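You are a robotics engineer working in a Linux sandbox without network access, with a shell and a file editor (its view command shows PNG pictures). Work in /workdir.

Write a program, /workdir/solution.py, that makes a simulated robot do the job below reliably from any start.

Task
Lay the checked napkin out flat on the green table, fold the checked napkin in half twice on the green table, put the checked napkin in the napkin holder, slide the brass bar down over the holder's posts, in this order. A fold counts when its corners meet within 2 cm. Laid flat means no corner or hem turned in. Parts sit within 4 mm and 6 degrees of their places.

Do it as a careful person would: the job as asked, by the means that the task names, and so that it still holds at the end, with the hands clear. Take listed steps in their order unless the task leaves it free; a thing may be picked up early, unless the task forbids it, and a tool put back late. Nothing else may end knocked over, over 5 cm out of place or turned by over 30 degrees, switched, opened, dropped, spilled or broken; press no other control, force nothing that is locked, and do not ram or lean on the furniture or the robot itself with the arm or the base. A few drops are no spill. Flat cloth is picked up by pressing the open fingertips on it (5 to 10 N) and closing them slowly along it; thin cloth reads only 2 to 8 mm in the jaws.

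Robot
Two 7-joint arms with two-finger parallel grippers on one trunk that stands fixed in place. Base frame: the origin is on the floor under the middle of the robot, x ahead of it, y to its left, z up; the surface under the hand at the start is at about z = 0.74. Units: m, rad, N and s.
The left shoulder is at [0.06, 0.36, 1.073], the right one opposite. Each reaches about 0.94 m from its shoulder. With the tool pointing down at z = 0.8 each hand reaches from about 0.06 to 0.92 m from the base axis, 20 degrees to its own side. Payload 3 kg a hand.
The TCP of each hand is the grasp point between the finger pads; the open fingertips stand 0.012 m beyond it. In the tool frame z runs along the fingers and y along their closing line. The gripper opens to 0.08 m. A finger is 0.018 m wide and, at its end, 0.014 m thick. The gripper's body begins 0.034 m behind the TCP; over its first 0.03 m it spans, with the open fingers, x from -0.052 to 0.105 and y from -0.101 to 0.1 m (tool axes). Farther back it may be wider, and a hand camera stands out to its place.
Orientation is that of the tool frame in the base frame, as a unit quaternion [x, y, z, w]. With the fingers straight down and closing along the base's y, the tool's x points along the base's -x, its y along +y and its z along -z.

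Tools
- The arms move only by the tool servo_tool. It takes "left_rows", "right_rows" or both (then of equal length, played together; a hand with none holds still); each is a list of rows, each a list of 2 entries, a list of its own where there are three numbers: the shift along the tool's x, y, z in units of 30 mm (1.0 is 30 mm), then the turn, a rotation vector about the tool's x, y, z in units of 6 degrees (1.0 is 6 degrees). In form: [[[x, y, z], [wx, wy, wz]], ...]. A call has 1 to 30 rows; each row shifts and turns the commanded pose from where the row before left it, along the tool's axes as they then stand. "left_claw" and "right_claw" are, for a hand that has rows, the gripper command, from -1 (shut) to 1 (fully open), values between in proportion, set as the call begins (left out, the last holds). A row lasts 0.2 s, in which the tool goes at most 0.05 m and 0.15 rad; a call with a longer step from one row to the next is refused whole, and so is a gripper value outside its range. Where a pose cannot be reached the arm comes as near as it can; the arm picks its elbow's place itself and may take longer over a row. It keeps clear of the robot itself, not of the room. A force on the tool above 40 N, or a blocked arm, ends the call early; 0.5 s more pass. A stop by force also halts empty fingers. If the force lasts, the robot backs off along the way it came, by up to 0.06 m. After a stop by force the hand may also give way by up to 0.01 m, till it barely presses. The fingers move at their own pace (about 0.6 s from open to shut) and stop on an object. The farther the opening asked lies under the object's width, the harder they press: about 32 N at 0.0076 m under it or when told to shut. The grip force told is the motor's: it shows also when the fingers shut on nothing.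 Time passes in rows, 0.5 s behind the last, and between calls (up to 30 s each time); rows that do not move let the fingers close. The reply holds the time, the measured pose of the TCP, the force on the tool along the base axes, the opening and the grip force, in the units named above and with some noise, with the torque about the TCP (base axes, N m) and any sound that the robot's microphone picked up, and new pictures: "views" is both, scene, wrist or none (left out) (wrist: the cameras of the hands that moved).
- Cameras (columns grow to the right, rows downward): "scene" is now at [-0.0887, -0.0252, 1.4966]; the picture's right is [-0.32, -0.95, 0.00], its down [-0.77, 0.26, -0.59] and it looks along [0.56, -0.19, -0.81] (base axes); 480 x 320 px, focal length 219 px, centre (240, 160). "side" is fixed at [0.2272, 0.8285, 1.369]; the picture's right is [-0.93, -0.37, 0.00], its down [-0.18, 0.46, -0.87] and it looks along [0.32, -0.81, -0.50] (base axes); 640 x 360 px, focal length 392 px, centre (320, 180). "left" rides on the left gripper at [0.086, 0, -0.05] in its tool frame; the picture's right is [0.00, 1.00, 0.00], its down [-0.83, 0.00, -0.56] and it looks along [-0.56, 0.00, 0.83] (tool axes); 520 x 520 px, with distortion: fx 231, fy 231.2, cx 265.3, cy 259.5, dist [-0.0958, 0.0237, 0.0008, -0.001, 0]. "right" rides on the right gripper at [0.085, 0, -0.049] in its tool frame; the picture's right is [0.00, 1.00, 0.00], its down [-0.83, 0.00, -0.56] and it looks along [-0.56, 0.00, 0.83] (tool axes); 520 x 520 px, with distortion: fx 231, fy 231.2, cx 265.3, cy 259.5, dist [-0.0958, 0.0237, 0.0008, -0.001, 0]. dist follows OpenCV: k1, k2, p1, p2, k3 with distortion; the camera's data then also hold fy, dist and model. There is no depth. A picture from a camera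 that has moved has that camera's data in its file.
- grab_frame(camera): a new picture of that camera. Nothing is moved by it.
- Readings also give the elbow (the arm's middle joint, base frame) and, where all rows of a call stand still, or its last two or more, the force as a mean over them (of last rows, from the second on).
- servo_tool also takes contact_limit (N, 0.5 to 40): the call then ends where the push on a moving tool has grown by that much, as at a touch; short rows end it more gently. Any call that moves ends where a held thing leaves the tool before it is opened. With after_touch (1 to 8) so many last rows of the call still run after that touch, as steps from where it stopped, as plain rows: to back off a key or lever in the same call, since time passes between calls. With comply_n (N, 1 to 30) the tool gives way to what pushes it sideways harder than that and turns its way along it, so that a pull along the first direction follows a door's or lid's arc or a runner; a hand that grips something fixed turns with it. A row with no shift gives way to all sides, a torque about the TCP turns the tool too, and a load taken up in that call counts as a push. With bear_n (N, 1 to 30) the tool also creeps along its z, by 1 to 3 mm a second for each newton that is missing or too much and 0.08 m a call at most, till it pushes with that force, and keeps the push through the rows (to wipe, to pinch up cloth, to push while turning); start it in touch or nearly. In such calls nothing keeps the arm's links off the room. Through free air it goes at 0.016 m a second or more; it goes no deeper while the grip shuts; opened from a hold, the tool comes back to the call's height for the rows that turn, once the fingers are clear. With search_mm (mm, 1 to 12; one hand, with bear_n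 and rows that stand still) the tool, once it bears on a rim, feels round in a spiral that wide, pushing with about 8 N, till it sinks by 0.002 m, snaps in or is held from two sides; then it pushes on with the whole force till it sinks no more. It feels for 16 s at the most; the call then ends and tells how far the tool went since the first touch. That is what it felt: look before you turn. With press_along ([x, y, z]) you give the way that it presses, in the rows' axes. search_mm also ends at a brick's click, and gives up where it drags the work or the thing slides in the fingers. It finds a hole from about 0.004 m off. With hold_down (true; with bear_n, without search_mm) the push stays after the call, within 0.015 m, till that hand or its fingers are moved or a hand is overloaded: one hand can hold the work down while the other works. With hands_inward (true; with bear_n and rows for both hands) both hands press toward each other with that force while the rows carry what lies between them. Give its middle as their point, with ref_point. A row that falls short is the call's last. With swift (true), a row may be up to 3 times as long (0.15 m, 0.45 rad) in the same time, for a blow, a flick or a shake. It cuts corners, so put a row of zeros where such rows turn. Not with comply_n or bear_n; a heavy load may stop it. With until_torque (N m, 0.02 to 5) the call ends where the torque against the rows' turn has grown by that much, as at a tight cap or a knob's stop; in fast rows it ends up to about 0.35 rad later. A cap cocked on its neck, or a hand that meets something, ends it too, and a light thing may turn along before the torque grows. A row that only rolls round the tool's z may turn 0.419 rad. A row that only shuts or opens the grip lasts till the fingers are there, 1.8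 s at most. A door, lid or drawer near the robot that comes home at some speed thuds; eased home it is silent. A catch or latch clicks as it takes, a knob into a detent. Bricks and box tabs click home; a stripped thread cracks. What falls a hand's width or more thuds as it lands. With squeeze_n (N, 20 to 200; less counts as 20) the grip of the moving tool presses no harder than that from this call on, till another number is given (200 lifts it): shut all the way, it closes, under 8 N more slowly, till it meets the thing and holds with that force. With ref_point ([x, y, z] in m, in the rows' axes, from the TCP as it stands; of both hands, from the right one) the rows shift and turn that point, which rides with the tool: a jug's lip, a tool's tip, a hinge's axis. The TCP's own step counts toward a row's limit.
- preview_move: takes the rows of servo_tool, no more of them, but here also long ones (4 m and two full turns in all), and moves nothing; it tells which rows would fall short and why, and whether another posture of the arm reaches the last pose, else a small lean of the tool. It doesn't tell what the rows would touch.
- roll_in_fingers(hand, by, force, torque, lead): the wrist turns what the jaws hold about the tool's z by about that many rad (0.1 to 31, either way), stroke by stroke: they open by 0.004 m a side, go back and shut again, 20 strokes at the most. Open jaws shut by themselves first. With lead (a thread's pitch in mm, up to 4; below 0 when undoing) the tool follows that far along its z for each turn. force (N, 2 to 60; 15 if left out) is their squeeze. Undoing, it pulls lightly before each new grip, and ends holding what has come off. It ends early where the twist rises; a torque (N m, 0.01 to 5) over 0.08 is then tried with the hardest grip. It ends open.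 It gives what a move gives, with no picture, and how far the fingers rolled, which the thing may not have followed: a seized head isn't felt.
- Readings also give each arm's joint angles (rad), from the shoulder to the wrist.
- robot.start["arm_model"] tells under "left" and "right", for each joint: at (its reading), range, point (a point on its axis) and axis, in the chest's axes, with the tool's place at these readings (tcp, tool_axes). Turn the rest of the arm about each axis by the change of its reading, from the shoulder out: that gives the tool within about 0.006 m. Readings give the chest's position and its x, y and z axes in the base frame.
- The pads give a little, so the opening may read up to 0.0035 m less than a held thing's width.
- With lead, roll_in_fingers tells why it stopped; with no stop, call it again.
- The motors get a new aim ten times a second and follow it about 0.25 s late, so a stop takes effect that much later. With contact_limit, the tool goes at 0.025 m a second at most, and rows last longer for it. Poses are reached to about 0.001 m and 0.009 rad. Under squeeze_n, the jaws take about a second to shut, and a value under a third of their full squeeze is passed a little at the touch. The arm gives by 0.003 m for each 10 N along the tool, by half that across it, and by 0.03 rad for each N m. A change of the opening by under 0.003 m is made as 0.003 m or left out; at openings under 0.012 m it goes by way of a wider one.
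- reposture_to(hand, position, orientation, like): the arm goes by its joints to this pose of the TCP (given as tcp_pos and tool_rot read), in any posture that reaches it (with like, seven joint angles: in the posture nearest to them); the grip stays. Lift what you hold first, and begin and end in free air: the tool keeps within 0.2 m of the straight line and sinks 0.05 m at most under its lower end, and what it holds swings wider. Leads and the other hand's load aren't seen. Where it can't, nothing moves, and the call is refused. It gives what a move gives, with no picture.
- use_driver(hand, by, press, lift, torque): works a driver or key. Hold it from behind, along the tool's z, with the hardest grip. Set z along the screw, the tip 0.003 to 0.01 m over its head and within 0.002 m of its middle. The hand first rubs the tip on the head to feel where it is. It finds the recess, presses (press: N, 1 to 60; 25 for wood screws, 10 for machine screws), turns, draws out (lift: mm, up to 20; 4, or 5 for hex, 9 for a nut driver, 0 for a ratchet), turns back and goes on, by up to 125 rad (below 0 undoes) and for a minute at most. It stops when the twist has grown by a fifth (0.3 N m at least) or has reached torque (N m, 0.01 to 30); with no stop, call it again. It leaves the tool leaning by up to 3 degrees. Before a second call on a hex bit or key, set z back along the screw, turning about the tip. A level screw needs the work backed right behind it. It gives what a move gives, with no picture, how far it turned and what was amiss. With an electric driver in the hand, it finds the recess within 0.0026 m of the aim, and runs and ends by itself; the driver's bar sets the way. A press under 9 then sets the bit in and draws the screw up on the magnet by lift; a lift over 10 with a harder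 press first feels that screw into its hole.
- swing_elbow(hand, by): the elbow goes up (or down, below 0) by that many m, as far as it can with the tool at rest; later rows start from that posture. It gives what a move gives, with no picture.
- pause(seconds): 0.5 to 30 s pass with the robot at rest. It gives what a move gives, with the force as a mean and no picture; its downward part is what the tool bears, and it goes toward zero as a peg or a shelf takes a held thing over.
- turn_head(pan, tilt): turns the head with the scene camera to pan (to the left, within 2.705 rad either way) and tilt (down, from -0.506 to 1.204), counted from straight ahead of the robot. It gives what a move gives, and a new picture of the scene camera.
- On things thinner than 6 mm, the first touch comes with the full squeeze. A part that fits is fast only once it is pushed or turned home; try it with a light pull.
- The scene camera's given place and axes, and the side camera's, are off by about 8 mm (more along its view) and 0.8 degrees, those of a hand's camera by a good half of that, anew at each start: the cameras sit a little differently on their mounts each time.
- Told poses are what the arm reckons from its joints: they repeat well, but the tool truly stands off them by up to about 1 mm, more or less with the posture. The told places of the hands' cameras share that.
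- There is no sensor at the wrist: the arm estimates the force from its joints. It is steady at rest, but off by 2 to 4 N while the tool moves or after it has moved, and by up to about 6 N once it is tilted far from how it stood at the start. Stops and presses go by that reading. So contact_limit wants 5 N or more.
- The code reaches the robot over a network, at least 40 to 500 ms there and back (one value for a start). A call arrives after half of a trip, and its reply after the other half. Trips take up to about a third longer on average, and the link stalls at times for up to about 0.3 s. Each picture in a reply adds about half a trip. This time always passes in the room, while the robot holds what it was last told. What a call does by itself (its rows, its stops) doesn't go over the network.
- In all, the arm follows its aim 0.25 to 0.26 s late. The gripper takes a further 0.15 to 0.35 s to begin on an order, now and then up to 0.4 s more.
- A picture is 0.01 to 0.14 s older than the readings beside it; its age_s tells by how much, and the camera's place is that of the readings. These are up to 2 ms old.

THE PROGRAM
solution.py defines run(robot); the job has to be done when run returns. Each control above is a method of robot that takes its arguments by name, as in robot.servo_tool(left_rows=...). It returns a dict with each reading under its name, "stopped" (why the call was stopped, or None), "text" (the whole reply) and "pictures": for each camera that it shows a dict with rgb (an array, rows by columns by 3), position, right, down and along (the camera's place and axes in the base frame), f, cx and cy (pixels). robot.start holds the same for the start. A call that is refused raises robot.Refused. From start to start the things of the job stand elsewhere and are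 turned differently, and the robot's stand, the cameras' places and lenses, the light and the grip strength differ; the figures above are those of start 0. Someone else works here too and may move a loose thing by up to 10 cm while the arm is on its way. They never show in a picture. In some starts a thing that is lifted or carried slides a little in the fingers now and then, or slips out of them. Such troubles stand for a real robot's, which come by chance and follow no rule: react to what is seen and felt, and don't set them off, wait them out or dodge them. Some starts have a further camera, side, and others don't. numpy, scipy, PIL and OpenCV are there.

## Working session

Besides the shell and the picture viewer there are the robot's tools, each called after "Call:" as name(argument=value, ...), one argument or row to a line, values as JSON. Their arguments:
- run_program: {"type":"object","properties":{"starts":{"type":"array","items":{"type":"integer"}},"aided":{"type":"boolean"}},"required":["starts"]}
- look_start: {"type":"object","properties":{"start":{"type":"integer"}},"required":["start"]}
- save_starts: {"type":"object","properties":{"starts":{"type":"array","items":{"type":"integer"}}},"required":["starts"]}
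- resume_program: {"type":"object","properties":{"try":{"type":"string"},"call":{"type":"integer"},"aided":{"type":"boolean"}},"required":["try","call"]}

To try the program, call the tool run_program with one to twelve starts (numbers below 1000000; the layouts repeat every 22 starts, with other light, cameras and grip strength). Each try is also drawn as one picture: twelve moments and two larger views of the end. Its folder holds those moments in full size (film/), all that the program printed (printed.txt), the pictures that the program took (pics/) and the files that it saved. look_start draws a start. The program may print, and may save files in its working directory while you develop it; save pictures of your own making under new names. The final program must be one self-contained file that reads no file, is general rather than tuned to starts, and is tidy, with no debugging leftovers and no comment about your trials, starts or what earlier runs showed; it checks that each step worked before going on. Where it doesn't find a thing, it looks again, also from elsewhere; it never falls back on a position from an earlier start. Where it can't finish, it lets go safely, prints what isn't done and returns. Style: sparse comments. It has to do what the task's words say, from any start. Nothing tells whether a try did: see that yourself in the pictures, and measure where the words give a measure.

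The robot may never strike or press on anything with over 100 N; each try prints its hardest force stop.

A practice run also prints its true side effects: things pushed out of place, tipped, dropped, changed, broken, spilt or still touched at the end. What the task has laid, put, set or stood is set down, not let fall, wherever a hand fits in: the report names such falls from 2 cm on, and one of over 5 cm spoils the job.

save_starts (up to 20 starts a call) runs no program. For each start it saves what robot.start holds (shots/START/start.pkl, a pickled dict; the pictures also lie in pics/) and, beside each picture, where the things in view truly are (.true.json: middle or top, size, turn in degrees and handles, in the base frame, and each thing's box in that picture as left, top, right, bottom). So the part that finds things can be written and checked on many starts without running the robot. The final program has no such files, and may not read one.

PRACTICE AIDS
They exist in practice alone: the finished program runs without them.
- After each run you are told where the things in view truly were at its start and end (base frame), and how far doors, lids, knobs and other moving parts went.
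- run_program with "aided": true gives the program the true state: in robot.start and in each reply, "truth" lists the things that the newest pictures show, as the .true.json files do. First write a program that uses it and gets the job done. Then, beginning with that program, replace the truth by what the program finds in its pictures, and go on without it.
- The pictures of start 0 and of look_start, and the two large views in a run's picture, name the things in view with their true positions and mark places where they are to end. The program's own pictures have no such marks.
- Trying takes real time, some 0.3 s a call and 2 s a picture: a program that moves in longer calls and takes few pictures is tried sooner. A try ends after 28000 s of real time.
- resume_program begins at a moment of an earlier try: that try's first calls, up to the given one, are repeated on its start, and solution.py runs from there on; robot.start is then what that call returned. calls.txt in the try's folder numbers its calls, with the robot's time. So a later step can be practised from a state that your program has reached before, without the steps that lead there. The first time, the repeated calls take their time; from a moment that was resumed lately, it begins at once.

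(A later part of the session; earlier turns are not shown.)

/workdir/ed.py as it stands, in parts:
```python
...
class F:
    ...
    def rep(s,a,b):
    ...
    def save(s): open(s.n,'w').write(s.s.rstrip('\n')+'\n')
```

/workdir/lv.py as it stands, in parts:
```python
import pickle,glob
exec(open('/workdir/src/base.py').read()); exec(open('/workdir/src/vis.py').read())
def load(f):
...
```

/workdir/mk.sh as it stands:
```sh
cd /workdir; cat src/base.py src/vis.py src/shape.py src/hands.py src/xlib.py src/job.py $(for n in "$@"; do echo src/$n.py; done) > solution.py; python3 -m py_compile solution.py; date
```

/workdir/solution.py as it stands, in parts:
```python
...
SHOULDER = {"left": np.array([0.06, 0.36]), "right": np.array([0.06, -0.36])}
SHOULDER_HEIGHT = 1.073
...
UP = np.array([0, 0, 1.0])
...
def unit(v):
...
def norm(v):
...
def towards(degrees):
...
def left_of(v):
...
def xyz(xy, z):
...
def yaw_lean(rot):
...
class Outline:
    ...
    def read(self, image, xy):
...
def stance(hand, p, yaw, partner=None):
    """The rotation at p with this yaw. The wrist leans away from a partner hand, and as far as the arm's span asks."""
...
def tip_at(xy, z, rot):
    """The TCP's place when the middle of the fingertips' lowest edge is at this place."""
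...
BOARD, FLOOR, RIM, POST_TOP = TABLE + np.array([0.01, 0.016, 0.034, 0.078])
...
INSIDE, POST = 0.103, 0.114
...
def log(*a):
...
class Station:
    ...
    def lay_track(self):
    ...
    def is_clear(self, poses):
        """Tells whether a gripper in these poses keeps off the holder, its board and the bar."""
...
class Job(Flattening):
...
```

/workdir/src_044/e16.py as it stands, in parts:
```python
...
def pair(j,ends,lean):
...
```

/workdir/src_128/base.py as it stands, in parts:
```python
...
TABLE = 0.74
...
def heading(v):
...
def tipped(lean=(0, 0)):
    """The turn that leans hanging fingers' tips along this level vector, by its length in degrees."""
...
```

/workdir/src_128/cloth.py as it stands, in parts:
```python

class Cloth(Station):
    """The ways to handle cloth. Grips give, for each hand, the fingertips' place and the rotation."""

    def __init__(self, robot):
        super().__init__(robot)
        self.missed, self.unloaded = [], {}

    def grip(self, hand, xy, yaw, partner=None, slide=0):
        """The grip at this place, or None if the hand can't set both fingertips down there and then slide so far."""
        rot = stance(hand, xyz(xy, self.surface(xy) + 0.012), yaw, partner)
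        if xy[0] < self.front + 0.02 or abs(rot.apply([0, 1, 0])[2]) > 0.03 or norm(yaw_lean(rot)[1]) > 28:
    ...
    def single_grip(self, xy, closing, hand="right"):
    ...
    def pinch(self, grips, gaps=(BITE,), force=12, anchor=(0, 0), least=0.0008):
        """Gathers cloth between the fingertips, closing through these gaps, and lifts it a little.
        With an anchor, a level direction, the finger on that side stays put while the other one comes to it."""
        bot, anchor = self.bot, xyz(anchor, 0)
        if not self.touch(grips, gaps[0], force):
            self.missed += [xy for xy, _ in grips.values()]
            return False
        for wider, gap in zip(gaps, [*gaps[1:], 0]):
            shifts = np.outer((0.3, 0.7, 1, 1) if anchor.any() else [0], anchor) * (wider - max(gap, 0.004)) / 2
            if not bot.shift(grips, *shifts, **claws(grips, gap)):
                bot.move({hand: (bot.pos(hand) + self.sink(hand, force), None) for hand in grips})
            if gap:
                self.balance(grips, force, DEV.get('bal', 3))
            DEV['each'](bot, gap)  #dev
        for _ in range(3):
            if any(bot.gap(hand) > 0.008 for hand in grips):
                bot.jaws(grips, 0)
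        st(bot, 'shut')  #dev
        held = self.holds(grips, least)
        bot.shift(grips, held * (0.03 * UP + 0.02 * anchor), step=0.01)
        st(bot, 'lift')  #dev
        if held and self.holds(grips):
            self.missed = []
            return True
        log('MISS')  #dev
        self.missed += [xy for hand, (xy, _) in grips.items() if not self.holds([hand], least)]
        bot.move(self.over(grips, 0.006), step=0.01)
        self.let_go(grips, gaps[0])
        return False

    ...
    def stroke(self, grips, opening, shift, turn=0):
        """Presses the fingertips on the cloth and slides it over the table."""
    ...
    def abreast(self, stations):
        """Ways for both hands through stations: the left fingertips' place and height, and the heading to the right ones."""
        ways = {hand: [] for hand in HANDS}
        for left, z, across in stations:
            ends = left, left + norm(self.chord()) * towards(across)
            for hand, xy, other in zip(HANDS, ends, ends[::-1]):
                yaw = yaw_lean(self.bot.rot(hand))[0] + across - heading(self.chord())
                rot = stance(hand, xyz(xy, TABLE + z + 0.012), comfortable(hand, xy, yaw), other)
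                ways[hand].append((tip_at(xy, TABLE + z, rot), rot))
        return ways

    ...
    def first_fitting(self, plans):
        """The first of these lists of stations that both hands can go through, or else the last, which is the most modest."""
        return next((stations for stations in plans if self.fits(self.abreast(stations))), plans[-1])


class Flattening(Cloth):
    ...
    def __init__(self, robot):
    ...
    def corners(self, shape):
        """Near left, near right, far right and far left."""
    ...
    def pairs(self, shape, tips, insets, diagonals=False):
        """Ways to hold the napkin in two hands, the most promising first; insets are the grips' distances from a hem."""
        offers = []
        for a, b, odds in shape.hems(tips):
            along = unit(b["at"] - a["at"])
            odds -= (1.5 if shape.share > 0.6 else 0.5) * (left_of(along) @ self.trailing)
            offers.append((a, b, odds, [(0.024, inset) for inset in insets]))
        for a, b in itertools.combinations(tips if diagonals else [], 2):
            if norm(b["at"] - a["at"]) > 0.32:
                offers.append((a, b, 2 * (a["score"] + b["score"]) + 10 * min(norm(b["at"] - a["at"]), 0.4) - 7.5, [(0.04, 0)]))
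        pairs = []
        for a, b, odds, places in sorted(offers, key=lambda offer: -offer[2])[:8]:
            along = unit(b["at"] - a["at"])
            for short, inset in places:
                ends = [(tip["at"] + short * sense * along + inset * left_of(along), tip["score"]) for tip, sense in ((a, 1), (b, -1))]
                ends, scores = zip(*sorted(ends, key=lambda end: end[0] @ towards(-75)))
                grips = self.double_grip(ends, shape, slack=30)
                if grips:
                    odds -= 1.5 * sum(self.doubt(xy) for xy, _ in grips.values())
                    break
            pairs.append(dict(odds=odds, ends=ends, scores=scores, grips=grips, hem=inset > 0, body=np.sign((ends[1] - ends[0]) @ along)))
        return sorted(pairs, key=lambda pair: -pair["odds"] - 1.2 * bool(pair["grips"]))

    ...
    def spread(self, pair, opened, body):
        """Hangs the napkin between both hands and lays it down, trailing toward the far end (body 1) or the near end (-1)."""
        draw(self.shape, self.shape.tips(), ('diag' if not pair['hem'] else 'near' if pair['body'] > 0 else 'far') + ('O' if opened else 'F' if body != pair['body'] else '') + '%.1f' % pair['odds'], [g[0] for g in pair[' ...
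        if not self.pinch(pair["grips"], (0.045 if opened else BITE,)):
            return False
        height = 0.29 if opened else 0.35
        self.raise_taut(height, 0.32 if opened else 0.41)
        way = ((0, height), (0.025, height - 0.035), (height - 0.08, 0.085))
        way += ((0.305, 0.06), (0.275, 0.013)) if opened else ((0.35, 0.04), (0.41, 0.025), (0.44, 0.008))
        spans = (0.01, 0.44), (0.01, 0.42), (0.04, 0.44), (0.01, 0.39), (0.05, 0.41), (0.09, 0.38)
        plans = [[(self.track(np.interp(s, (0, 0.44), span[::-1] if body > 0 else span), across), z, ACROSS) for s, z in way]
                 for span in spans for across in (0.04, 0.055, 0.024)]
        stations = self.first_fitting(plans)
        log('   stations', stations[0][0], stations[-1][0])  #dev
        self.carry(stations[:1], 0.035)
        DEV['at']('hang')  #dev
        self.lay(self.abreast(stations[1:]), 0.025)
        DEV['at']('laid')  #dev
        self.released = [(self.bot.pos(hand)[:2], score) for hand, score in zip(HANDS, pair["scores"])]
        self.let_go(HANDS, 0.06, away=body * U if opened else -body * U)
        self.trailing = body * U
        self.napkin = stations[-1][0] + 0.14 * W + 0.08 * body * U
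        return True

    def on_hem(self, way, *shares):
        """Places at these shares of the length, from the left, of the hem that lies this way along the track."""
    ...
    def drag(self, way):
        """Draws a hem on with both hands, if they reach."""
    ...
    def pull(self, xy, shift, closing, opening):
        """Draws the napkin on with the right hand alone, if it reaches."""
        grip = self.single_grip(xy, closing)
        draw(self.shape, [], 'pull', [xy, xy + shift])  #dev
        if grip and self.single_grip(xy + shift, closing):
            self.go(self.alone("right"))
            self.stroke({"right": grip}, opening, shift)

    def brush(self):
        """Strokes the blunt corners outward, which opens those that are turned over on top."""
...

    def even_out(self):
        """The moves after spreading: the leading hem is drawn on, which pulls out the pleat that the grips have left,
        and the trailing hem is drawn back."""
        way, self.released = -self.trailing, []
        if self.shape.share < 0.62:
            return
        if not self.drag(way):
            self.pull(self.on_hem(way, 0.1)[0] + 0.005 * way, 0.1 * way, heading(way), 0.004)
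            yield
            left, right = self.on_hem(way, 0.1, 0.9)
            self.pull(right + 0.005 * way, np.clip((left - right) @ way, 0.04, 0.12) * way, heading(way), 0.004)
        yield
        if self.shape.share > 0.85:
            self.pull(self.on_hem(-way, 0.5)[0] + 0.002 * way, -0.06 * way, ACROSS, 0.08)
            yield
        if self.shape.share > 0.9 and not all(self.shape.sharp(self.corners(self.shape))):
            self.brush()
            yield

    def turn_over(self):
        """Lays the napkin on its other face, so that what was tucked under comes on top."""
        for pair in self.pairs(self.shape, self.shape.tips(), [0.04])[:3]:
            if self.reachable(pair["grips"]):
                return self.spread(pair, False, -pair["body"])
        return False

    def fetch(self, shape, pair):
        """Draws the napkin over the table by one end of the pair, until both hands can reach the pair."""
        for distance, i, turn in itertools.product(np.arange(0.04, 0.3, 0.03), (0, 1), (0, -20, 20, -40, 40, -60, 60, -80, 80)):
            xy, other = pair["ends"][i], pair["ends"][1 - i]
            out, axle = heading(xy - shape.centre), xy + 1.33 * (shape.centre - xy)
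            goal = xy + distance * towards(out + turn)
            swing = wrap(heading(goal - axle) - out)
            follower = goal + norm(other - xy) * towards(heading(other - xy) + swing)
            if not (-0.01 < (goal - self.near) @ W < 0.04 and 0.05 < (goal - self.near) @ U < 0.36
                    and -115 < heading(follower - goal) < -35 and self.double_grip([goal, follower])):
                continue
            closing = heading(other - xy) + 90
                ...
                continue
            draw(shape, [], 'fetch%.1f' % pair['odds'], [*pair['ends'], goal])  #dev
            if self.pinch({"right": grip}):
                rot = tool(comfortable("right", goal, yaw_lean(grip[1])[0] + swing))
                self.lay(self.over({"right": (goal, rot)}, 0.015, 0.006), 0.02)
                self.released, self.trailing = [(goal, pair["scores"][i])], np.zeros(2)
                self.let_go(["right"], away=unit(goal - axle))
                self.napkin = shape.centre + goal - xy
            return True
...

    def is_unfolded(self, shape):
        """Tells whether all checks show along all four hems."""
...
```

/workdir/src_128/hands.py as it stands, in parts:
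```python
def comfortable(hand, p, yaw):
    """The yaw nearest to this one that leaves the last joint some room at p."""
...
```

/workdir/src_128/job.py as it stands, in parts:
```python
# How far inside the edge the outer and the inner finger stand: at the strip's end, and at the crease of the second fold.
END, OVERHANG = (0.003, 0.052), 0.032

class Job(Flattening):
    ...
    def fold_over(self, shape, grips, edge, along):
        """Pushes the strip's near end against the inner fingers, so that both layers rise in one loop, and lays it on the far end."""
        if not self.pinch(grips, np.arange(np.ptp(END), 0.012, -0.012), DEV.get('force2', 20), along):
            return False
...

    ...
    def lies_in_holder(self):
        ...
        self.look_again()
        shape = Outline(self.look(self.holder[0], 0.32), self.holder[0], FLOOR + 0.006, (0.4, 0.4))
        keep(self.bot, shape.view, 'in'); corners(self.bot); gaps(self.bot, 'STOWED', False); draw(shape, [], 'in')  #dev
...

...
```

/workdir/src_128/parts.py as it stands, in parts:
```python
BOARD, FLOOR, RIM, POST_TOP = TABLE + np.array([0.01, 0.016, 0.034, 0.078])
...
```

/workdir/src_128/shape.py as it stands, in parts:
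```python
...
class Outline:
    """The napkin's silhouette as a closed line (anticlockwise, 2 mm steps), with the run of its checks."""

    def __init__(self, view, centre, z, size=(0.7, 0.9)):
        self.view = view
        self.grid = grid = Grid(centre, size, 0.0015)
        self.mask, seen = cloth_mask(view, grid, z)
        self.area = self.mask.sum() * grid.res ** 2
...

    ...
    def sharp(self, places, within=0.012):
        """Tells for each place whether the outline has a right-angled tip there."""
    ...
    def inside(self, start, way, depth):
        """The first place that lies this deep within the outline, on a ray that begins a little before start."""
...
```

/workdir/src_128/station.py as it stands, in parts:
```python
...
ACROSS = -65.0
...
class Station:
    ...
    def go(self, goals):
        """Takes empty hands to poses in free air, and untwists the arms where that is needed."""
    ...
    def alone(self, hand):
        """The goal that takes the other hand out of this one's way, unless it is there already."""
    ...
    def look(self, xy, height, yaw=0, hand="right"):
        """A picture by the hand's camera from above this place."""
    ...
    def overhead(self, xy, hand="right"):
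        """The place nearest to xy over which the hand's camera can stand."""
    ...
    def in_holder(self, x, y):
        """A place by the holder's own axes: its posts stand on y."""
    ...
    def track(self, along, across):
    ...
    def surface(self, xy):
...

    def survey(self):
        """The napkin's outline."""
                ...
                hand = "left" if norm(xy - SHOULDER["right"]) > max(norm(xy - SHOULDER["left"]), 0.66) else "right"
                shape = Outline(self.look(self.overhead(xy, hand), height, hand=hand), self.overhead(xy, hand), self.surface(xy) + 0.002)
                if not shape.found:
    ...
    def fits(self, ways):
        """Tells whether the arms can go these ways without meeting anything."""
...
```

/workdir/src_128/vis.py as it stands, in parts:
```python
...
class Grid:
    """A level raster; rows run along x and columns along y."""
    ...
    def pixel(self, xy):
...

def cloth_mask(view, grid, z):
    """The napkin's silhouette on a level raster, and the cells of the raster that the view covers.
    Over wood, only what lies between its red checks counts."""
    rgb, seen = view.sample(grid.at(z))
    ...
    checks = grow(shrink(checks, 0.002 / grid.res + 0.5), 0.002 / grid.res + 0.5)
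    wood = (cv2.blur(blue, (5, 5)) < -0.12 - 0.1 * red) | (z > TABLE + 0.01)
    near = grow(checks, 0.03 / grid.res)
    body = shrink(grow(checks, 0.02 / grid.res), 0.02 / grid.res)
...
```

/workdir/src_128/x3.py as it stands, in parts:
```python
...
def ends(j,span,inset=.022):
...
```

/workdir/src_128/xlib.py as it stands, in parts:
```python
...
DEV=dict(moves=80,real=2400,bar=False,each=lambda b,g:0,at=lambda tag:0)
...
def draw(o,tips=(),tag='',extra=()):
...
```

View /tmp/a.png

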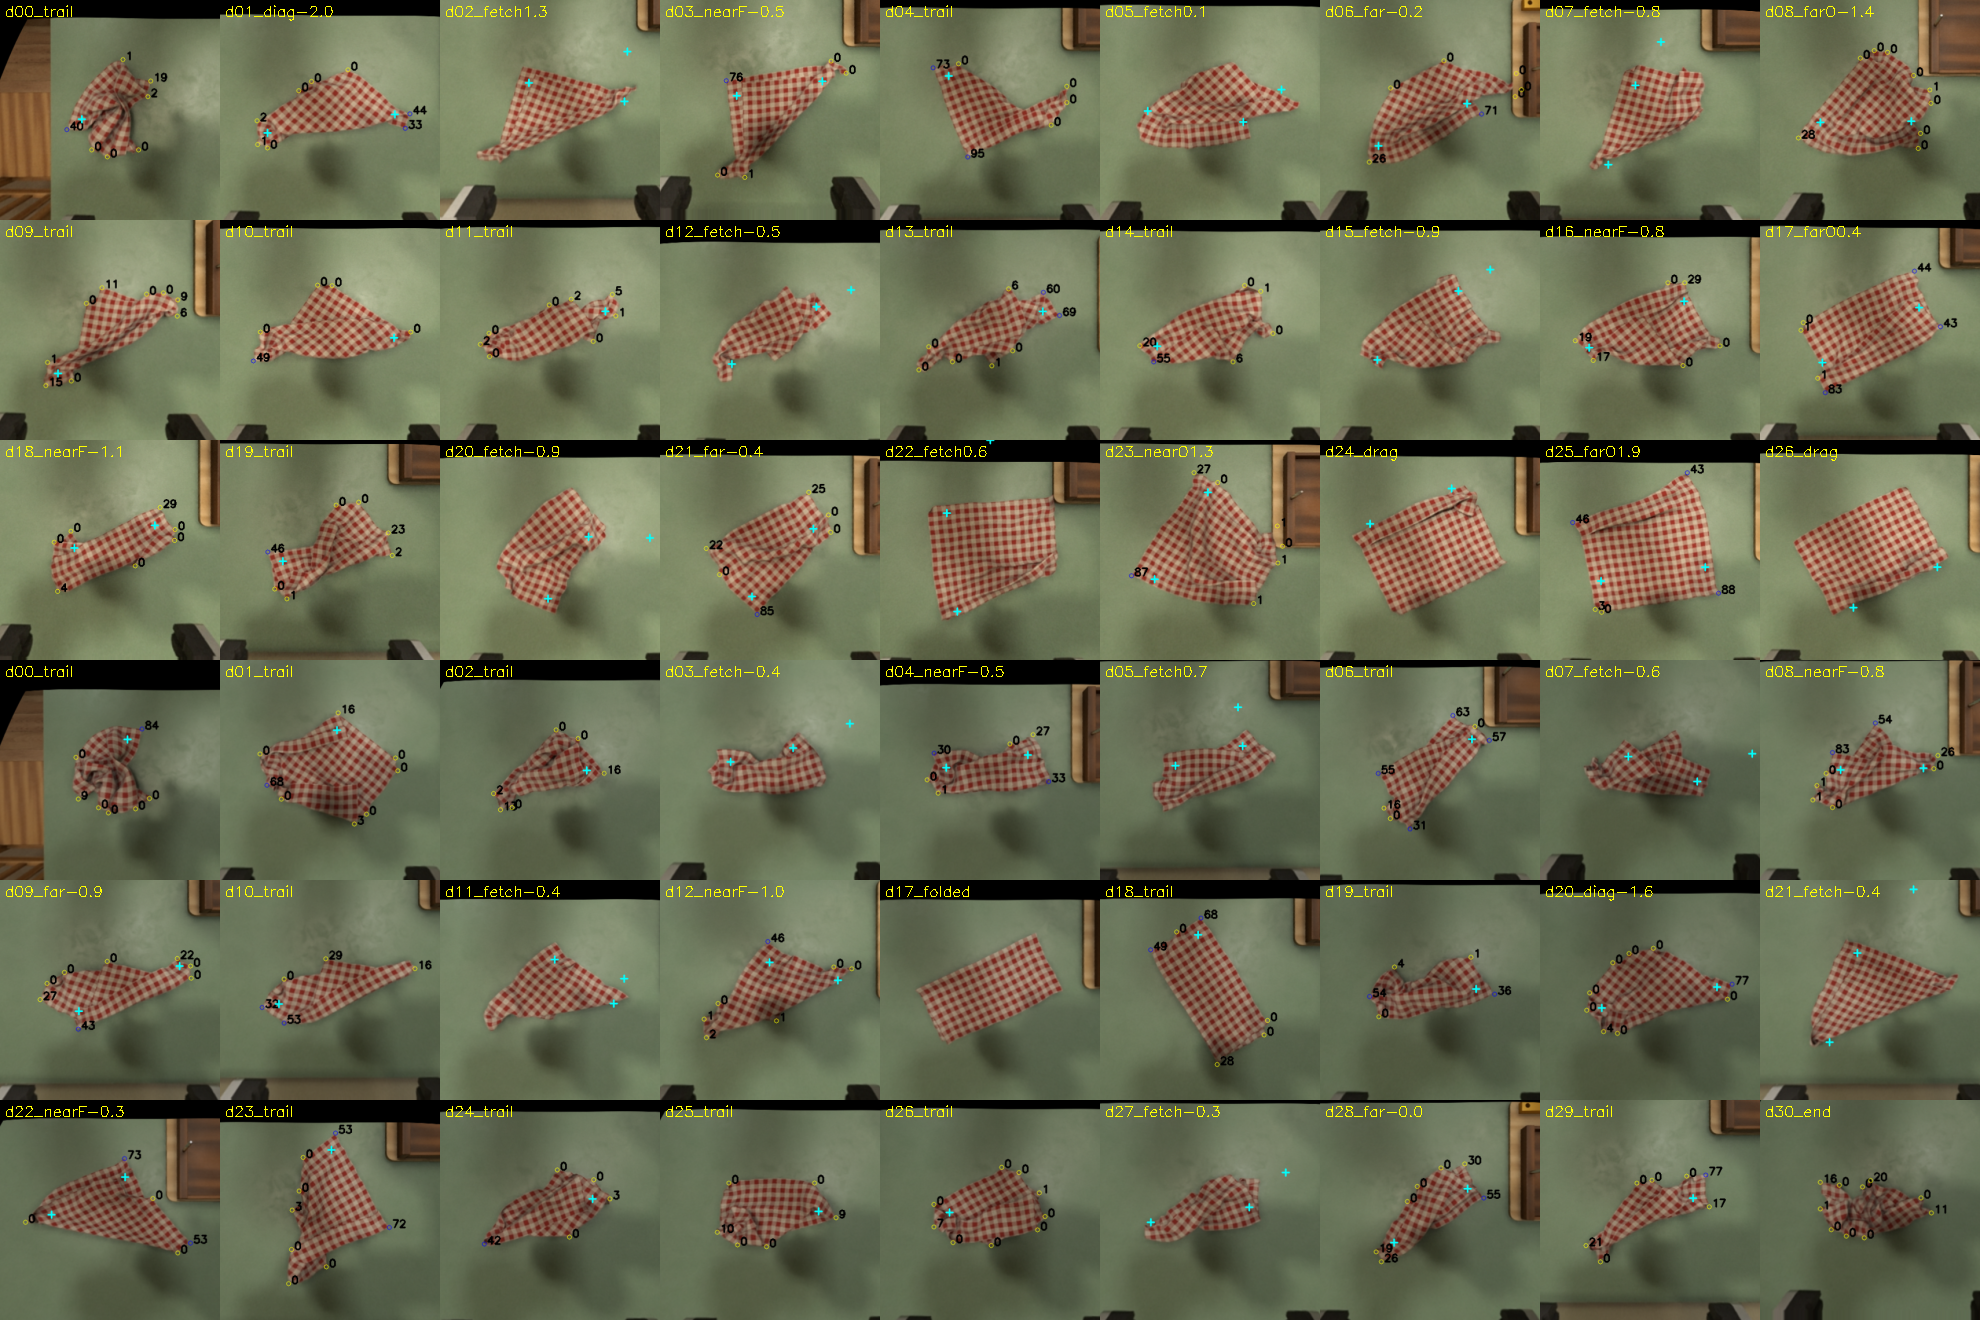

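```bash
cd /workdir && cat > t24.py <<'E'
import os,re,sys,glob; os.chdir('/tmp'); sys.path.insert(0,'/workdir')
from solution import *
rows=[]
for run in sorted(glob.glob('/workdir/runs/128_start*')+glob.glob('/workdir/runs/118_start*')):
    L=open(run+'/log.txt').read().split('\n'); ac=-65 if '128' in run else -60
    h=[np.array(re.search(r'array\(\[(.*)\]\)',l)[1].split(','),float) for l in L if l.startswith('FOUND napkin')][1]
    for i,l in enumerate(L):
        m=re.match(r'laid t\d+ \| l \[([^\]]*)\].*\| r',l)
        if not m: continue
        p=np.array(m[1].split(),float)
        if norm(p[:2]-SHOULDER['left'])<.8: continue
        ev=' '.join(L[i-2:i+3]); tag='LEANT' if 'leant' in ev else 'F40' if re.search(r'\(left hand\): the force on the tool passed',ev) else ''
        rot=stance('left',p,ac,p[:2]+.3*towards(ac)); f=rot.apply(UP); s=xyz(SHOULDER['left'],SHOULDER_HEIGHT)-p; n=unit(s-(s@f)*f)
        w=p-.207*f+.088*n; post=xyz(h[:2]-[0,POST],POST_TOP); d=w-post; out=unit(w[:2]-SHOULDER['left'])
        rows.append((tag,run[-11:],'r %.3f lean %.0f'%(norm(p[:2]-SHOULDER['left']),norm(yaw_lean(rot)[1])),'wrist out %.0f side %.0f up %.0f'%(1000*d[:2]@out,1000*d[:2]@left_of(out),1000*d[2]),'cam %.0f'%(1000*(p+rot.apply([.105,0,-.05]))[2]-740),norm(d)))
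for r in sorted(rows,key=lambda r:r[-1])[:34]: print(*r[:-1],'d %.0f'%(1000*r[-1]))
print(); 
for r in sorted(rows,key=lambda r:float(r[4][4:]))[:12]: print(*r[:-1])
print([r for r in rows if r[0]=='F40'])
E
python3 t24.py
```

```text
 /118_start6 r 0.833 lean 25 wrist out 12 side 36 up 99 cam 26 d 106
 /118_start6 r 0.833 lean 25 wrist out 12 side 35 up 102 cam 29 d 109
 /118_start6 r 0.830 lean 24 wrist out 12 side 36 up 102 cam 28 d 109
 /118_start8 r 0.833 lean 25 wrist out 12 side 35 up 103 cam 30 d 109
 /118_start0 r 0.830 lean 24 wrist out 14 side 38 up 106 cam 32 d 113
 118_start10 r 0.834 lean 25 wrist out 15 side 35 up 107 cam 34 d 114
 /118_start1 r 0.821 lean 19 wrist out 8 side 32 up 116 cam 40 d 121
 118_start11 r 0.820 lean 19 wrist out 6 side 32 up 117 cam 41 d 122
 /118_start1 r 0.820 lean 19 wrist out 7 side 33 up 117 cam 41 d 122
 /118_start9 r 0.818 lean 18 wrist out 9 side 31 up 118 cam 41 d 122
 118_start11 r 0.820 lean 19 wrist out 6 side 32 up 118 cam 42 d 123
 118_start11 r 0.819 lean 18 wrist out 7 side 30 up 119 cam 42 d 123
 118_start10 r 0.801 lean 17 wrist out 3 side -29 up 120 cam 42 d 123
 /118_start9 r 0.819 lean 18 wrist out 10 side 31 up 119 cam 42 d 123
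 128_start16 r 0.820 lean 19 wrist out 7 side 39 up 117 cam 40 d 124
 /118_start0 r 0.802 lean 17 wrist out 4 side -29 up 121 cam 43 d 124
 /118_start9 r 0.819 lean 18 wrist out 10 side 31 up 120 cam 43 d 124
 /118_start0 r 0.804 lean 17 wrist out 6 side -26 up 122 cam 44 d 125
LEANT /118_start4 r 0.850 lean 33 wrist out 5 side 82 up 95 cam 30 d 125
 /118_start0 r 0.803 lean 17 wrist out 4 side -25 up 123 cam 45 d 125
 /118_start9 r 0.819 lean 18 wrist out 10 side 33 up 121 cam 44 d 126
 /118_start8 r 0.805 lean 17 wrist out 5 side -28 up 123 cam 45 d 126
 118_start10 r 0.811 lean 17 wrist out 15 side 45 up 117 cam 39 d 127
F40 /128_start1 r 0.865 lean 50 wrist out -2 side 124 up 28 cam -3 d 127
 128_start17 r 0.848 lean 40 wrist out 10 side 114 up 60 cam -7 d 130
 /128_start1 r 0.802 lean 17 wrist out -4 side -51 up 119 cam 42 d 130
 /128_start1 r 0.802 lean 17 wrist out -4 side -49 up 120 cam 43 d 130
LEANT /128_start1 r 0.867 lean 50 wrist out 1 side 128 up 27 cam -4 d 131
F40 128_start16 r 0.869 lean 50 wrist out 1 side 128 up 30 cam -1 d 132
F40 118_start11 r 0.841 lean 28 wrist out 8 side 82 up 103 cam 33 d 132
 /128_start1 r 0.802 lean 17 wrist out -4 side -52 up 121 cam 44 d 132
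 128_start15 r 0.847 lean 38 wrist out 13 side 113 up 67 cam -1 d 132
 128_start16 r 0.805 lean 17 wrist out -3 side -53 up 121 cam 44 d 132
 /128_start1 r 0.803 lean 17 wrist out -3 side -53 up 121 cam 44 d 133

 128_start16 r 0.862 lean 50 wrist out -2 side 147 up 12 cam -18
LEANT /128_start1 r 0.864 lean 50 wrist out 1 side 143 up 22 cam -8
 128_start17 r 0.848 lean 40 wrist out 10 side 114 up 60 cam -7
F40 /128_start1 r 0.876 lean 50 wrist out 12 side 139 up 24 cam -6
LEANT 128_start16 r 0.866 lean 50 wrist out 2 side 144 up 25 cam -5
 128_start17 r 0.846 lean 38 wrist out 11 side 116 up 64 cam -5
LEANT /128_start1 r 0.867 lean 50 wrist out 1 side 128 up 27 cam -4
F40 /128_start1 r 0.869 lean 50 wrist out 4 side 132 up 28 cam -3
F40 /128_start1 r 0.865 lean 50 wrist out -2 side 124 up 28 cam -3
 128_start19 r 0.846 lean 38 wrist out 52 side 150 up 66 cam -3
 /128_start0 r 0.848 lean 39 wrist out 15 side 118 up 66 cam -2
 128_start18 r 0.847 lean 38 wrist out 55 side 147 up 67 cam -2
[('F40', '118_start10', 'r 0.843 lean 34', 'wrist out 24 side 148 up 79', 'cam 9', 0.16948849448403475), ('F40', '118_start11', 'r 0.841 lean 28', 'wrist out 8 side 82 up 103', 'cam 33', 0.13206652813418918), ('F40', '/118_start9', 'r 0.848 lean 34', 'wrist out 18 side 149 up 84', 'cam 18', 0.1723567544897014), ('F40', '/118_start9', 'r 0.846 lean 30', 'wrist out 12 side 92 up 105', 'cam 37', 0.14012204318819108), ('F40', '/128_start1', 'r 0.869 lean 50', 'wrist out 4 side 132 up 28', 'cam -3', 0.13497409443292174), ('F40', '/128_start1', 'r 0.876 lean 50', 'wrist out 12 side 139 up 24', 'cam -6', 0.1412611688860019), ('F40', '/128_start1', 'r 0.865 lean 50', 'wrist out -2 side 124 up 28', 'cam -3', 0.12669007014059538), ('F40', '128_start13', 'r 0.845 lean 37', 'wrist out 54 side 149 up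 70', 'cam 1', 0.17320991835885122), ('F40', '128_start13', 'r 0.845 lean 36', 'wrist out 54 side 145 up 74', 'cam 4', 0.17098253034920707), ('F40', '128_start16', 'r 0.869 lean 50', 'wrist out 1 side 128 up 30', 'cam -1', 0.13160252856565305), ('F40', '128_start18', 'r 0.847 lean 37', 'wrist out 56 side 146 up 72', 'cam 3', 0.1723802747536494), ('F40', '128_start18', 'r 0.846 lean 37', 'wrist out 56 side 147 up 72', 'cam 3', 0.17276794380047586), ('F40', '128_start19', 'r 0.846 lean 36', 'wrist out 56 side 149 up 77', 'cam 7', 0.17691798886097296), ('F40', '128_start21', 'r 0.846 lean 37', 'wrist out 54 side 147 up 71', 'cam 2', 0.17200271052042865), ('F40', '128_start21', 'r 0.845 lean 36', 'wrist out 56 side 148 up 74', 'cam 4', 0.17421718239293693)]
```

```bash
cd /workdir && cat > e1.py <<'E'
from ed import F
c=F('src/cloth.py')
c.rep('''the left fingertips' place and height, and the heading to the right ones."""''','''the left fingertips' place and height, the heading to the right ones,
        and perhaps a lean."""''')
c.rep("for left, z, across in stations:","for left, z, across, *lean in stations:")
c.rep("rot = stance(hand, xyz(xy, TABLE + z + 0.012), comfortable(hand, xy, yaw), other)","rot = tipped(*lean) * stance(hand, xyz(xy, TABLE + z + 0.012), comfortable(hand, xy, yaw), other)")
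c.rep('''        return next((stations for stations in plans if self.fits(self.abreast(stations))), plans[-1])''',
'''        within = (plan for plan in plans if all(z > 0.05 or norm(xy - SHOULDER["left"]) < LOW_REACH for xy, z, *_ in plan))
        return next((plan for plan in within if self.fits(self.abreast(plan))), plans[-1])''')
c.rep('''

class Cloth(Station):''','''

# Farther out, the left wrist would have to lean so much that it met the holder's post, or its camera the table.
LOW_REACH = 0.837


class Cloth(Station):''')
c.rep('''        way = ((0, height), (0.025, height - 0.035), (height - 0.08, 0.085))
        way += ((0.305, 0.06), (0.275, 0.013)) if opened else ((0.35, 0.04), (0.41, 0.025), (0.44, 0.008))
        spans = (0.01, 0.44), (0.01, 0.42), (0.04, 0.44), (0.01, 0.39), (0.05, 0.41), (0.09, 0.38)
        plans = [[(self.track(np.interp(s, (0, 0.44), span[::-1] if body > 0 else span), across), z, ACROSS) for s, z in way]
                 for span in spans for across in (0.04, 0.055, 0.024)]
''','''        way = ((0, height, 0), (0.025, height - 0.035, 0))
        if opened:
            way += DEV.get('way', ((0.21, 0.09, 12), (0.315, 0.07, 25), (0.285, 0.035, 22), (0.272, 0.013, 8)))
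        else:
            way += ((0.27, 0.085, 0), (0.35, 0.04, 0), (0.41, 0.025, 0), (0.44, 0.008, 0))
        spans = (0.01, 0.44), (0.01, 0.42), (0.04, 0.44), (0.01, 0.395), (0.05, 0.41), (0.01, 0.37), (0.04, 0.37), (0.09, 0.36)
        plans = [[(self.track(np.interp(s, (0, 0.44), span[::-body]), across), z, ACROSS, -body * lean * U) for s, z, lean in way]
                 for span in spans for across in (0.04, 0.055, 0.024)]
''')
c.rep("body=np.sign((ends[1] - ends[0]) @ along)))","body=1 if (ends[1] - ends[0]) @ along > 0 else -1))")
old=c.s[c.s.index("    def even_out(self):"):c.s.index("    def turn_over(self):")]
c.rep(old,'''    def even_out(self):
        """The moves after spreading: the leading hem is drawn on, which pulls out the pleat that the grips have left,
        and the trailing hem is drawn back; a long way back unrolls what is tucked under at the leading one."""
        way, self.released = -self.trailing, []
        for first in (True, False):
            if self.shape.share < (0.58 if first else 0.8):
                return
            if self.drag(way):
                yield
            elif first:
                self.pull(self.on_hem(way, 0.1)[0] + 0.005 * way, 0.1 * way, heading(way), 0.004)
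                yield
                left, right = self.on_hem(way, 0.1, 0.9)
                self.pull(right + 0.005 * way, np.clip((left - right) @ way, 0.04, 0.12) * way, heading(way), 0.004)
                yield
            again = first and not self.is_unfolded(self.shape)
            if self.shape.share > 0.8:
                self.pull(self.on_hem(-way, 0.5)[0] + 0.002 * way, -(0.14 if again else 0.06) * way, ACROSS, 0.08)
                yield
            if self.shape.share > 0.9 and not all(self.shape.sharp(self.corners(self.shape))):
                self.brush()
                yield
            if not again:
                return

''')
c.rep('''            draw(shape, [], 'fetch%.1f' % pair['odds'], [*pair['ends'], goal])  #dev
            if self.pinch({"right": grip}):
''','''            draw(shape, [], 'fetch%.1f' % pair['odds'], [*pair['ends'], goal])  #dev
            way = unit(goal - xy)
            if shape.share > 0.7 and self.pull(shape.inside(xy + 0.06 * way, -way, 0) + 0.002 * way, goal - xy, heading(way), 0.004):
                self.released = []
            elif self.pinch({"right": grip}):
''')
c.rep('''        """Draws the napkin on with the right hand alone, if it reaches."""''','''        """Draws the napkin on with the right hand alone, and tells whether it reaches."""''')
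c.rep('''        if grip and self.single_grip(xy + shift, closing):
            self.go(self.alone("right"))
            self.stroke({"right": grip}, opening, shift)
''','''        if not grip or not self.single_grip(xy + shift, closing):
            return False
        self.go(self.alone("right"))
        self.stroke({"right": grip}, opening, shift)
        return True
''')
c.rep("DEV.get('bal', 3)","3")
c.save()
j=F('src/job.py')
j.rep("END, OVERHANG = (0.003, 0.052), 0.032","END, OVERHANG = (-0.004, 0.051), 0.032")
j.rep("DEV.get('force2', 20)","DEV.get('force2', 16)")
j.save()
v=F('src/vis.py')
v.rep("def cloth_mask(view, grid, z):","def cloth_mask(view, grid, z, board):")
v.rep("Over wood, only what lies between its red checks counts.","Over wood and within the board's corners, only what lies between its red checks counts.")
v.rep("    wood = (cv2.blur(blue, (5, 5)) < -0.12 - 0.1 * red) | (z > TABLE + 0.01)\n",
"""    wood = (cv2.blur(blue, (5, 5)) < -0.12 - 0.1 * red).astype(np.uint8)
    wood = cv2.fillConvexPoly(wood, grid.pixel(board).round().astype(np.int32), 1) > 0
""")
v.save()
s=F('src/shape.py')
s.rep("def __init__(self, view, centre, z, size=(0.7, 0.9)):","def __init__(self, view, centre, z, board):")
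s.rep("Grid(centre, size, 0.0015)","Grid(centre, (0.7, 0.9), 0.0015)")
s.rep("cloth_mask(view, grid, z)","cloth_mask(view, grid, z, board)")
s.save()
t=F('src/station.py')
t.rep('''    def survey(self):''','''    def outline(self, xy, height, hand="right"):
        """The napkin as it shows from above this place."""
        board = [self.in_holder(x, y) for x, y in ((-0.195, -0.155), (0.123, -0.155), (0.123, 0.155), (-0.195, 0.155))]
        over = self.overhead(xy, hand)
        return Outline(self.look(over, height, hand=hand), over, self.surface(xy) + 0.002, board)

    def survey(self):''')
t.rep("shape = Outline(self.look(self.overhead(xy, hand), height, hand=hand), self.overhead(xy, hand), self.surface(xy) + 0.002)","shape = self.outline(xy, height, hand)")
t.save()
j=F('src/job.py')
j.rep("shape = Outline(self.look(self.holder[0], 0.32), self.holder[0], FLOOR + 0.006, (0.4, 0.4))","shape = self.outline(self.holder[0][:2], 0.32)")
j.save()
E
cat ed.py; python3 e1.py && python3 mk.py guard && cat fake.py && grep -n "Outline(" *.py | grep -v solution | cut -c1-80 | head -30
```

```text
import re
class F:
    def __init__(s,n): s.n='/workdir/src/%s.py'%n; s.s=open(s.n).read()
    def sub(s,name,new,ind='    '):
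        a=s.s.index('\n'+ind+'def %s('%name)+1; m=re.search(r'\n(%sdef |def |class )'%ind,s.s[a+5:]); b=a+5+m.start()+1 if m else len(s.s)
        top=m and not s.s[b:].startswith(' ')
        s.s=s.s[:a]+new.strip('\n')+(('\n\n\n' if top else '\n\n') if new.strip() else '\n' if top and ind else '')+s.s[b:]
    def rep(s,a,b):
        assert s.s.count(a)==1,(s.s.count(a),a); s.s=s.s.replace(a,b)
    def add(s,new): s.s=s.s.rstrip('\n')+'\n\n'+new.strip('\n')+'\n'
    def save(s): open(s.n,'w').write(s.s.rstrip('\n')+'\n')Traceback (most recent call last):
  File "/workdir/e1.py", line 2, in <module>
    c=F('src/cloth.py')
  File "/workdir/ed.py", line 3, in __init__
    def __init__(s,n): s.n='/workdir/src/%s.py'%n; s.s=open(s.n).read()
                                                       ~~~~^^^^^
FileNotFoundError: [Errno 2] No such file or directory: '/workdir/src/src/cloth.py.py'
```

```bash
cd /workdir && sed -i "s#F('src/\([a-z]*\).py')#F('\1')#" e1.py && python3 e1.py && python3 mk.py guard && cat fake.py
```

```text
# smoke test: kinematic stand-in that replays saved survey pictures
from dev import *
import traceback
os.chdir('/tmp'); G={}; exec(open('/workdir/solution.py').read(),G)
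class Robot:
    class Refused(Exception): pass
    def __init__(s,start,pics):
        s.start=pickle.load(open(f'/workdir/shots/{start}/start.pkl','rb')); s.start['truth']=json.load(open(f'/workdir/shots/{start}/pics/000_scene.true.json'))['things']
        s.s={k:v for k,v in s.start.items() if k!='pictures'}; s.s.update(stopped=None,text=''); s.pics=pics; s.n=0
    def servo_tool(s,**a):
        for h in ('left','right'):
            if h+'_rows' in a:
                assert 1<=len(a[h+'_rows'])<=30
                p=np.array(s.s[h+'_tcp_pos']); r=Rot.from_quat(s.s[h+'_tool_rot'])
                for d,w in a[h+'_rows']: p=p+r.apply(np.array(d)*.03); r=r*Rot.from_rotvec(np.radians(6*np.array(w)))
                s.s[h+'_tcp_pos']=p; s.s[h+'_tool_rot']=r.as_quat(); s.s[h+'_contact_force']=[0,0,8 if p[2]<.756 else 0]
                if h+'_claw' in a: s.s[h+'_finger_gap']=max(.002,.04*(a[h+'_claw']+1))
        return dict(s.s)
    def preview_move(s,**a): return dict(text='ok')
    def reposture_to(s,**a): return dict(s.s)
    def grab_frame(s,camera): return dict(s.s,pictures={camera:s.start['pictures'][camera]})
for run in sys.argv[1:]:
    st=int(run.split('start')[-1]); ps=[loadpic(f) for f in surveys(run)[4:]]; views=[G['View'](p,*toolof(p)) for p in ps]
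    r=Robot(st,views); j=G['Job'](r); it=iter(views); hx,hy={0:(.492,-.02),1:(.442,-.07),9:(.442,-.07),2:(.442,-.02),10:(.492,-.02)}[st]
    j.holder=(np.array([hx,hy,.774]),90); j.bar=(np.array([hx-.17,hy,.764]),90); j.front=hx-.243; j.lay_track()
    j.look=lambda *a,**k: next(it)
    try:
        while 1: j.flatten(lambda s:j.midline_grips(s) and 0)
    except StopIteration: pass
    except Exception: traceback.print_exc()
```

```bash
cd /workdir && python3 mk.py moves=90 real=1900 guard && timeout 500 python3 fake.py 128_start0 128_start1 2>&1 | tail; grep -c SURVEY /tmp/log.txt; grep "stations" /tmp/log.txt | sort | uniq -c
```

```text
82
      7    stations [ 0.312 -0.363] [ 0.684 -0.19 ]
      5    stations [ 0.312 -0.39 ] [ 0.638 -0.238]
      1    stations [ 0.319 -0.378] [ 0.56  -0.265]
      3    stations [ 0.385 -0.329] [ 0.629 -0.215]
      2    stations [ 0.385 -0.356] [ 0.629 -0.242]
      2    stations [ 0.709 -0.196] [ 0.468 -0.308]
      1    stations [ 0.709 -0.223] [ 0.319 -0.404]
      4    stations [ 0.709 -0.223] [ 0.468 -0.335]
```

```bash
cd /workdir && cat > t25.py <<'E'
from dev import *
os.chdir('/tmp'); G={}; exec(open('/workdir/solution.py').read(),G); globals().update(G)
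class R: start={}
for hx,hy in ((.492,-.02),(.442,-.02),(.442,-.07)):
    j=Job(R()); j.holder=(np.array([hx,hy,.774]),90); j.bar=(np.array([hx-.17,hy,.764]),90); j.front=hx-.243; j.lay_track()
    print(hx,hy,j.near)
    for flip in (0,180):
      for across in (.024,.032,.04,.055):
        o=[]
        for al in (.0,.1,.2,.25,.3,.33,.35,.37,.39,.42,.44):
            xy=j.track(al,across); r=norm(xy-SHOULDER['left']); ok=[]
            for z in (.008,.025,.04,.06):
                rot=stance('left',xyz(xy,TABLE+z+.012),comfortable('left',xy,ACROSS+flip),xy+.3*W); ok.append('.' if j.is_clear([(tip_at(xy,TABLE+z,rot),rot)]) else 'X')
            o.append('%.0f%s'%(1000*r,''.join(ok)))
        print(' ',flip,across,*o)
E
python3 t25.py
```

```text
0.492 -0.02 [ 0.293 -0.346]
  0 0.024 767.... 762.... 770.... 779X... 791X... 800X... 806X... 813X... 820X... 832.... 840....
  0 0.032 775.... 770.... 778.... 787.... 799X... 807X... 814X... 820XX.. 827XX.. 839.... 847....
  0 0.04 783.... 778.... 786.... 795.... 807X... 815X... 821XX.. 828XX.. 835XX.. 846.... 854....
  0 0.055 798.... 793.... 801.... 810.... 821.... 829XX.. 835XX.. 842XXX. 849XXX. 860XX.. 868X...
  180 0.024 767.... 762.... 770.... 779.... 791X... 800.... 806X... 813.... 820.... 832.... 840....
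  180 0.032 775.... 770.... 778.... 787.... 799X... 807.... 814.... 820.... 827.... 839.... 847....
  180 0.04 783.... 778.... 786.... 795.... 807.... 815.... 821.... 828.... 835.... 846.... 854....
  180 0.055 798.... 793.... 801.... 810.... 821.... 829.... 835.... 842.... 849.... 860.... 868....
0.442 -0.02 [ 0.293 -0.345]
  0 0.024 766.... 762.... 770.... 779X... 791X... 799X... 806X... 812.... 820.... 831.... 839....
  0 0.032 774.... 770.... 778.... 787.... 798X... 807X... 813X... 820.... 827.... 838.... 847....
  0 0.04 782.... 778.... 786.... 794.... 806X... 815X... 821.... 827.... 834.... 846.... 854....
  0 0.055 797.... 793.... 800.... 809.... 821X... 829X... 835.... 842.... 848.... 860.... 868....
  180 0.024 766.... 762.... 770.... 779.... 791.... 799.... 806.... 812.... 820.... 831.... 839....
  180 0.032 774.... 770.... 778.... 787.... 798.... 807.... 813.... 820.... 827.... 838.... 847....
  180 0.04 782.... 778.... 786.... 794.... 806.... 815.... 821.... 827.... 834.... 846.... 854....
  180 0.055 797.... 793.... 800.... 809.... 821.... 829.... 835.... 842.... 848.... 860.... 868....
0.442 -0.07 [ 0.293 -0.372]
  0 0.024 792.... 786.... 793X... 801X... 812X... 820X... 825X... 832.... 839.... 849.... 857X...
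  0 0.032 800.... 794.... 801.... 809X... 819XX.. 827XX.. 833XX.. 839.... 846.... 857X... 865X...
  0 0.04 808.... 802.... 809.... 816X... 827XX.. 835XX.. 841X... 847.... 854.... 864X... 872X...
  0 0.055 823.... 817.... 823.... 831X... 842XXX. 849XXX. 855X... 861X... 868X... 878.... 886....
  180 0.024 792.... 786.... 793.... 801X... 812.... 820.... 825.... 832.... 839.... 849.... 857X...
  180 0.032 800.... 794.... 801.... 809.... 819.... 827.... 833.... 839.... 846.... 857X... 865....
  180 0.04 808.... 802.... 809.... 816.... 827.... 835.... 841.... 847.... 854.... 864.... 872....
  180 0.055 823.... 817.... 823.... 831.... 842.... 849.... 855.... 861.... 868.... 878.... 886....
```

```bash
cd /workdir && cat > e2.py <<'E'
from ed import F
c=F('cloth')
c.rep('''across), z, ACROSS, -body * lean * U) for s, z, lean in way]
                 for span in spans for across in (0.04, 0.055, 0.024)]''','''across), max(z, low), ACROSS, -body * lean * U) for s, z, lean in way]
                 for span in spans for low in (0, 0.025) for across in (0.04, 0.055, 0.032, 0.024)]''')
c.save()
E
python3 e2.py; python3 mk.py moves=90 real=1900 guard && timeout 500 python3 fake.py 128_start0 128_start1 2>&1 | tail; grep "stations" /tmp/log.txt | sort | uniq -c
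```

```text
     10    stations [ 0.312 -0.363] [ 0.684 -0.19 ]
      6    stations [ 0.312 -0.39 ] [ 0.638 -0.238]
      1    stations [ 0.319 -0.378] [ 0.56  -0.265]
      1    stations [ 0.385 -0.356] [ 0.629 -0.242]
      2    stations [ 0.709 -0.196] [ 0.468 -0.308]
      1    stations [ 0.709 -0.223] [ 0.319 -0.404]
      4    stations [ 0.709 -0.223] [ 0.468 -0.335]
```

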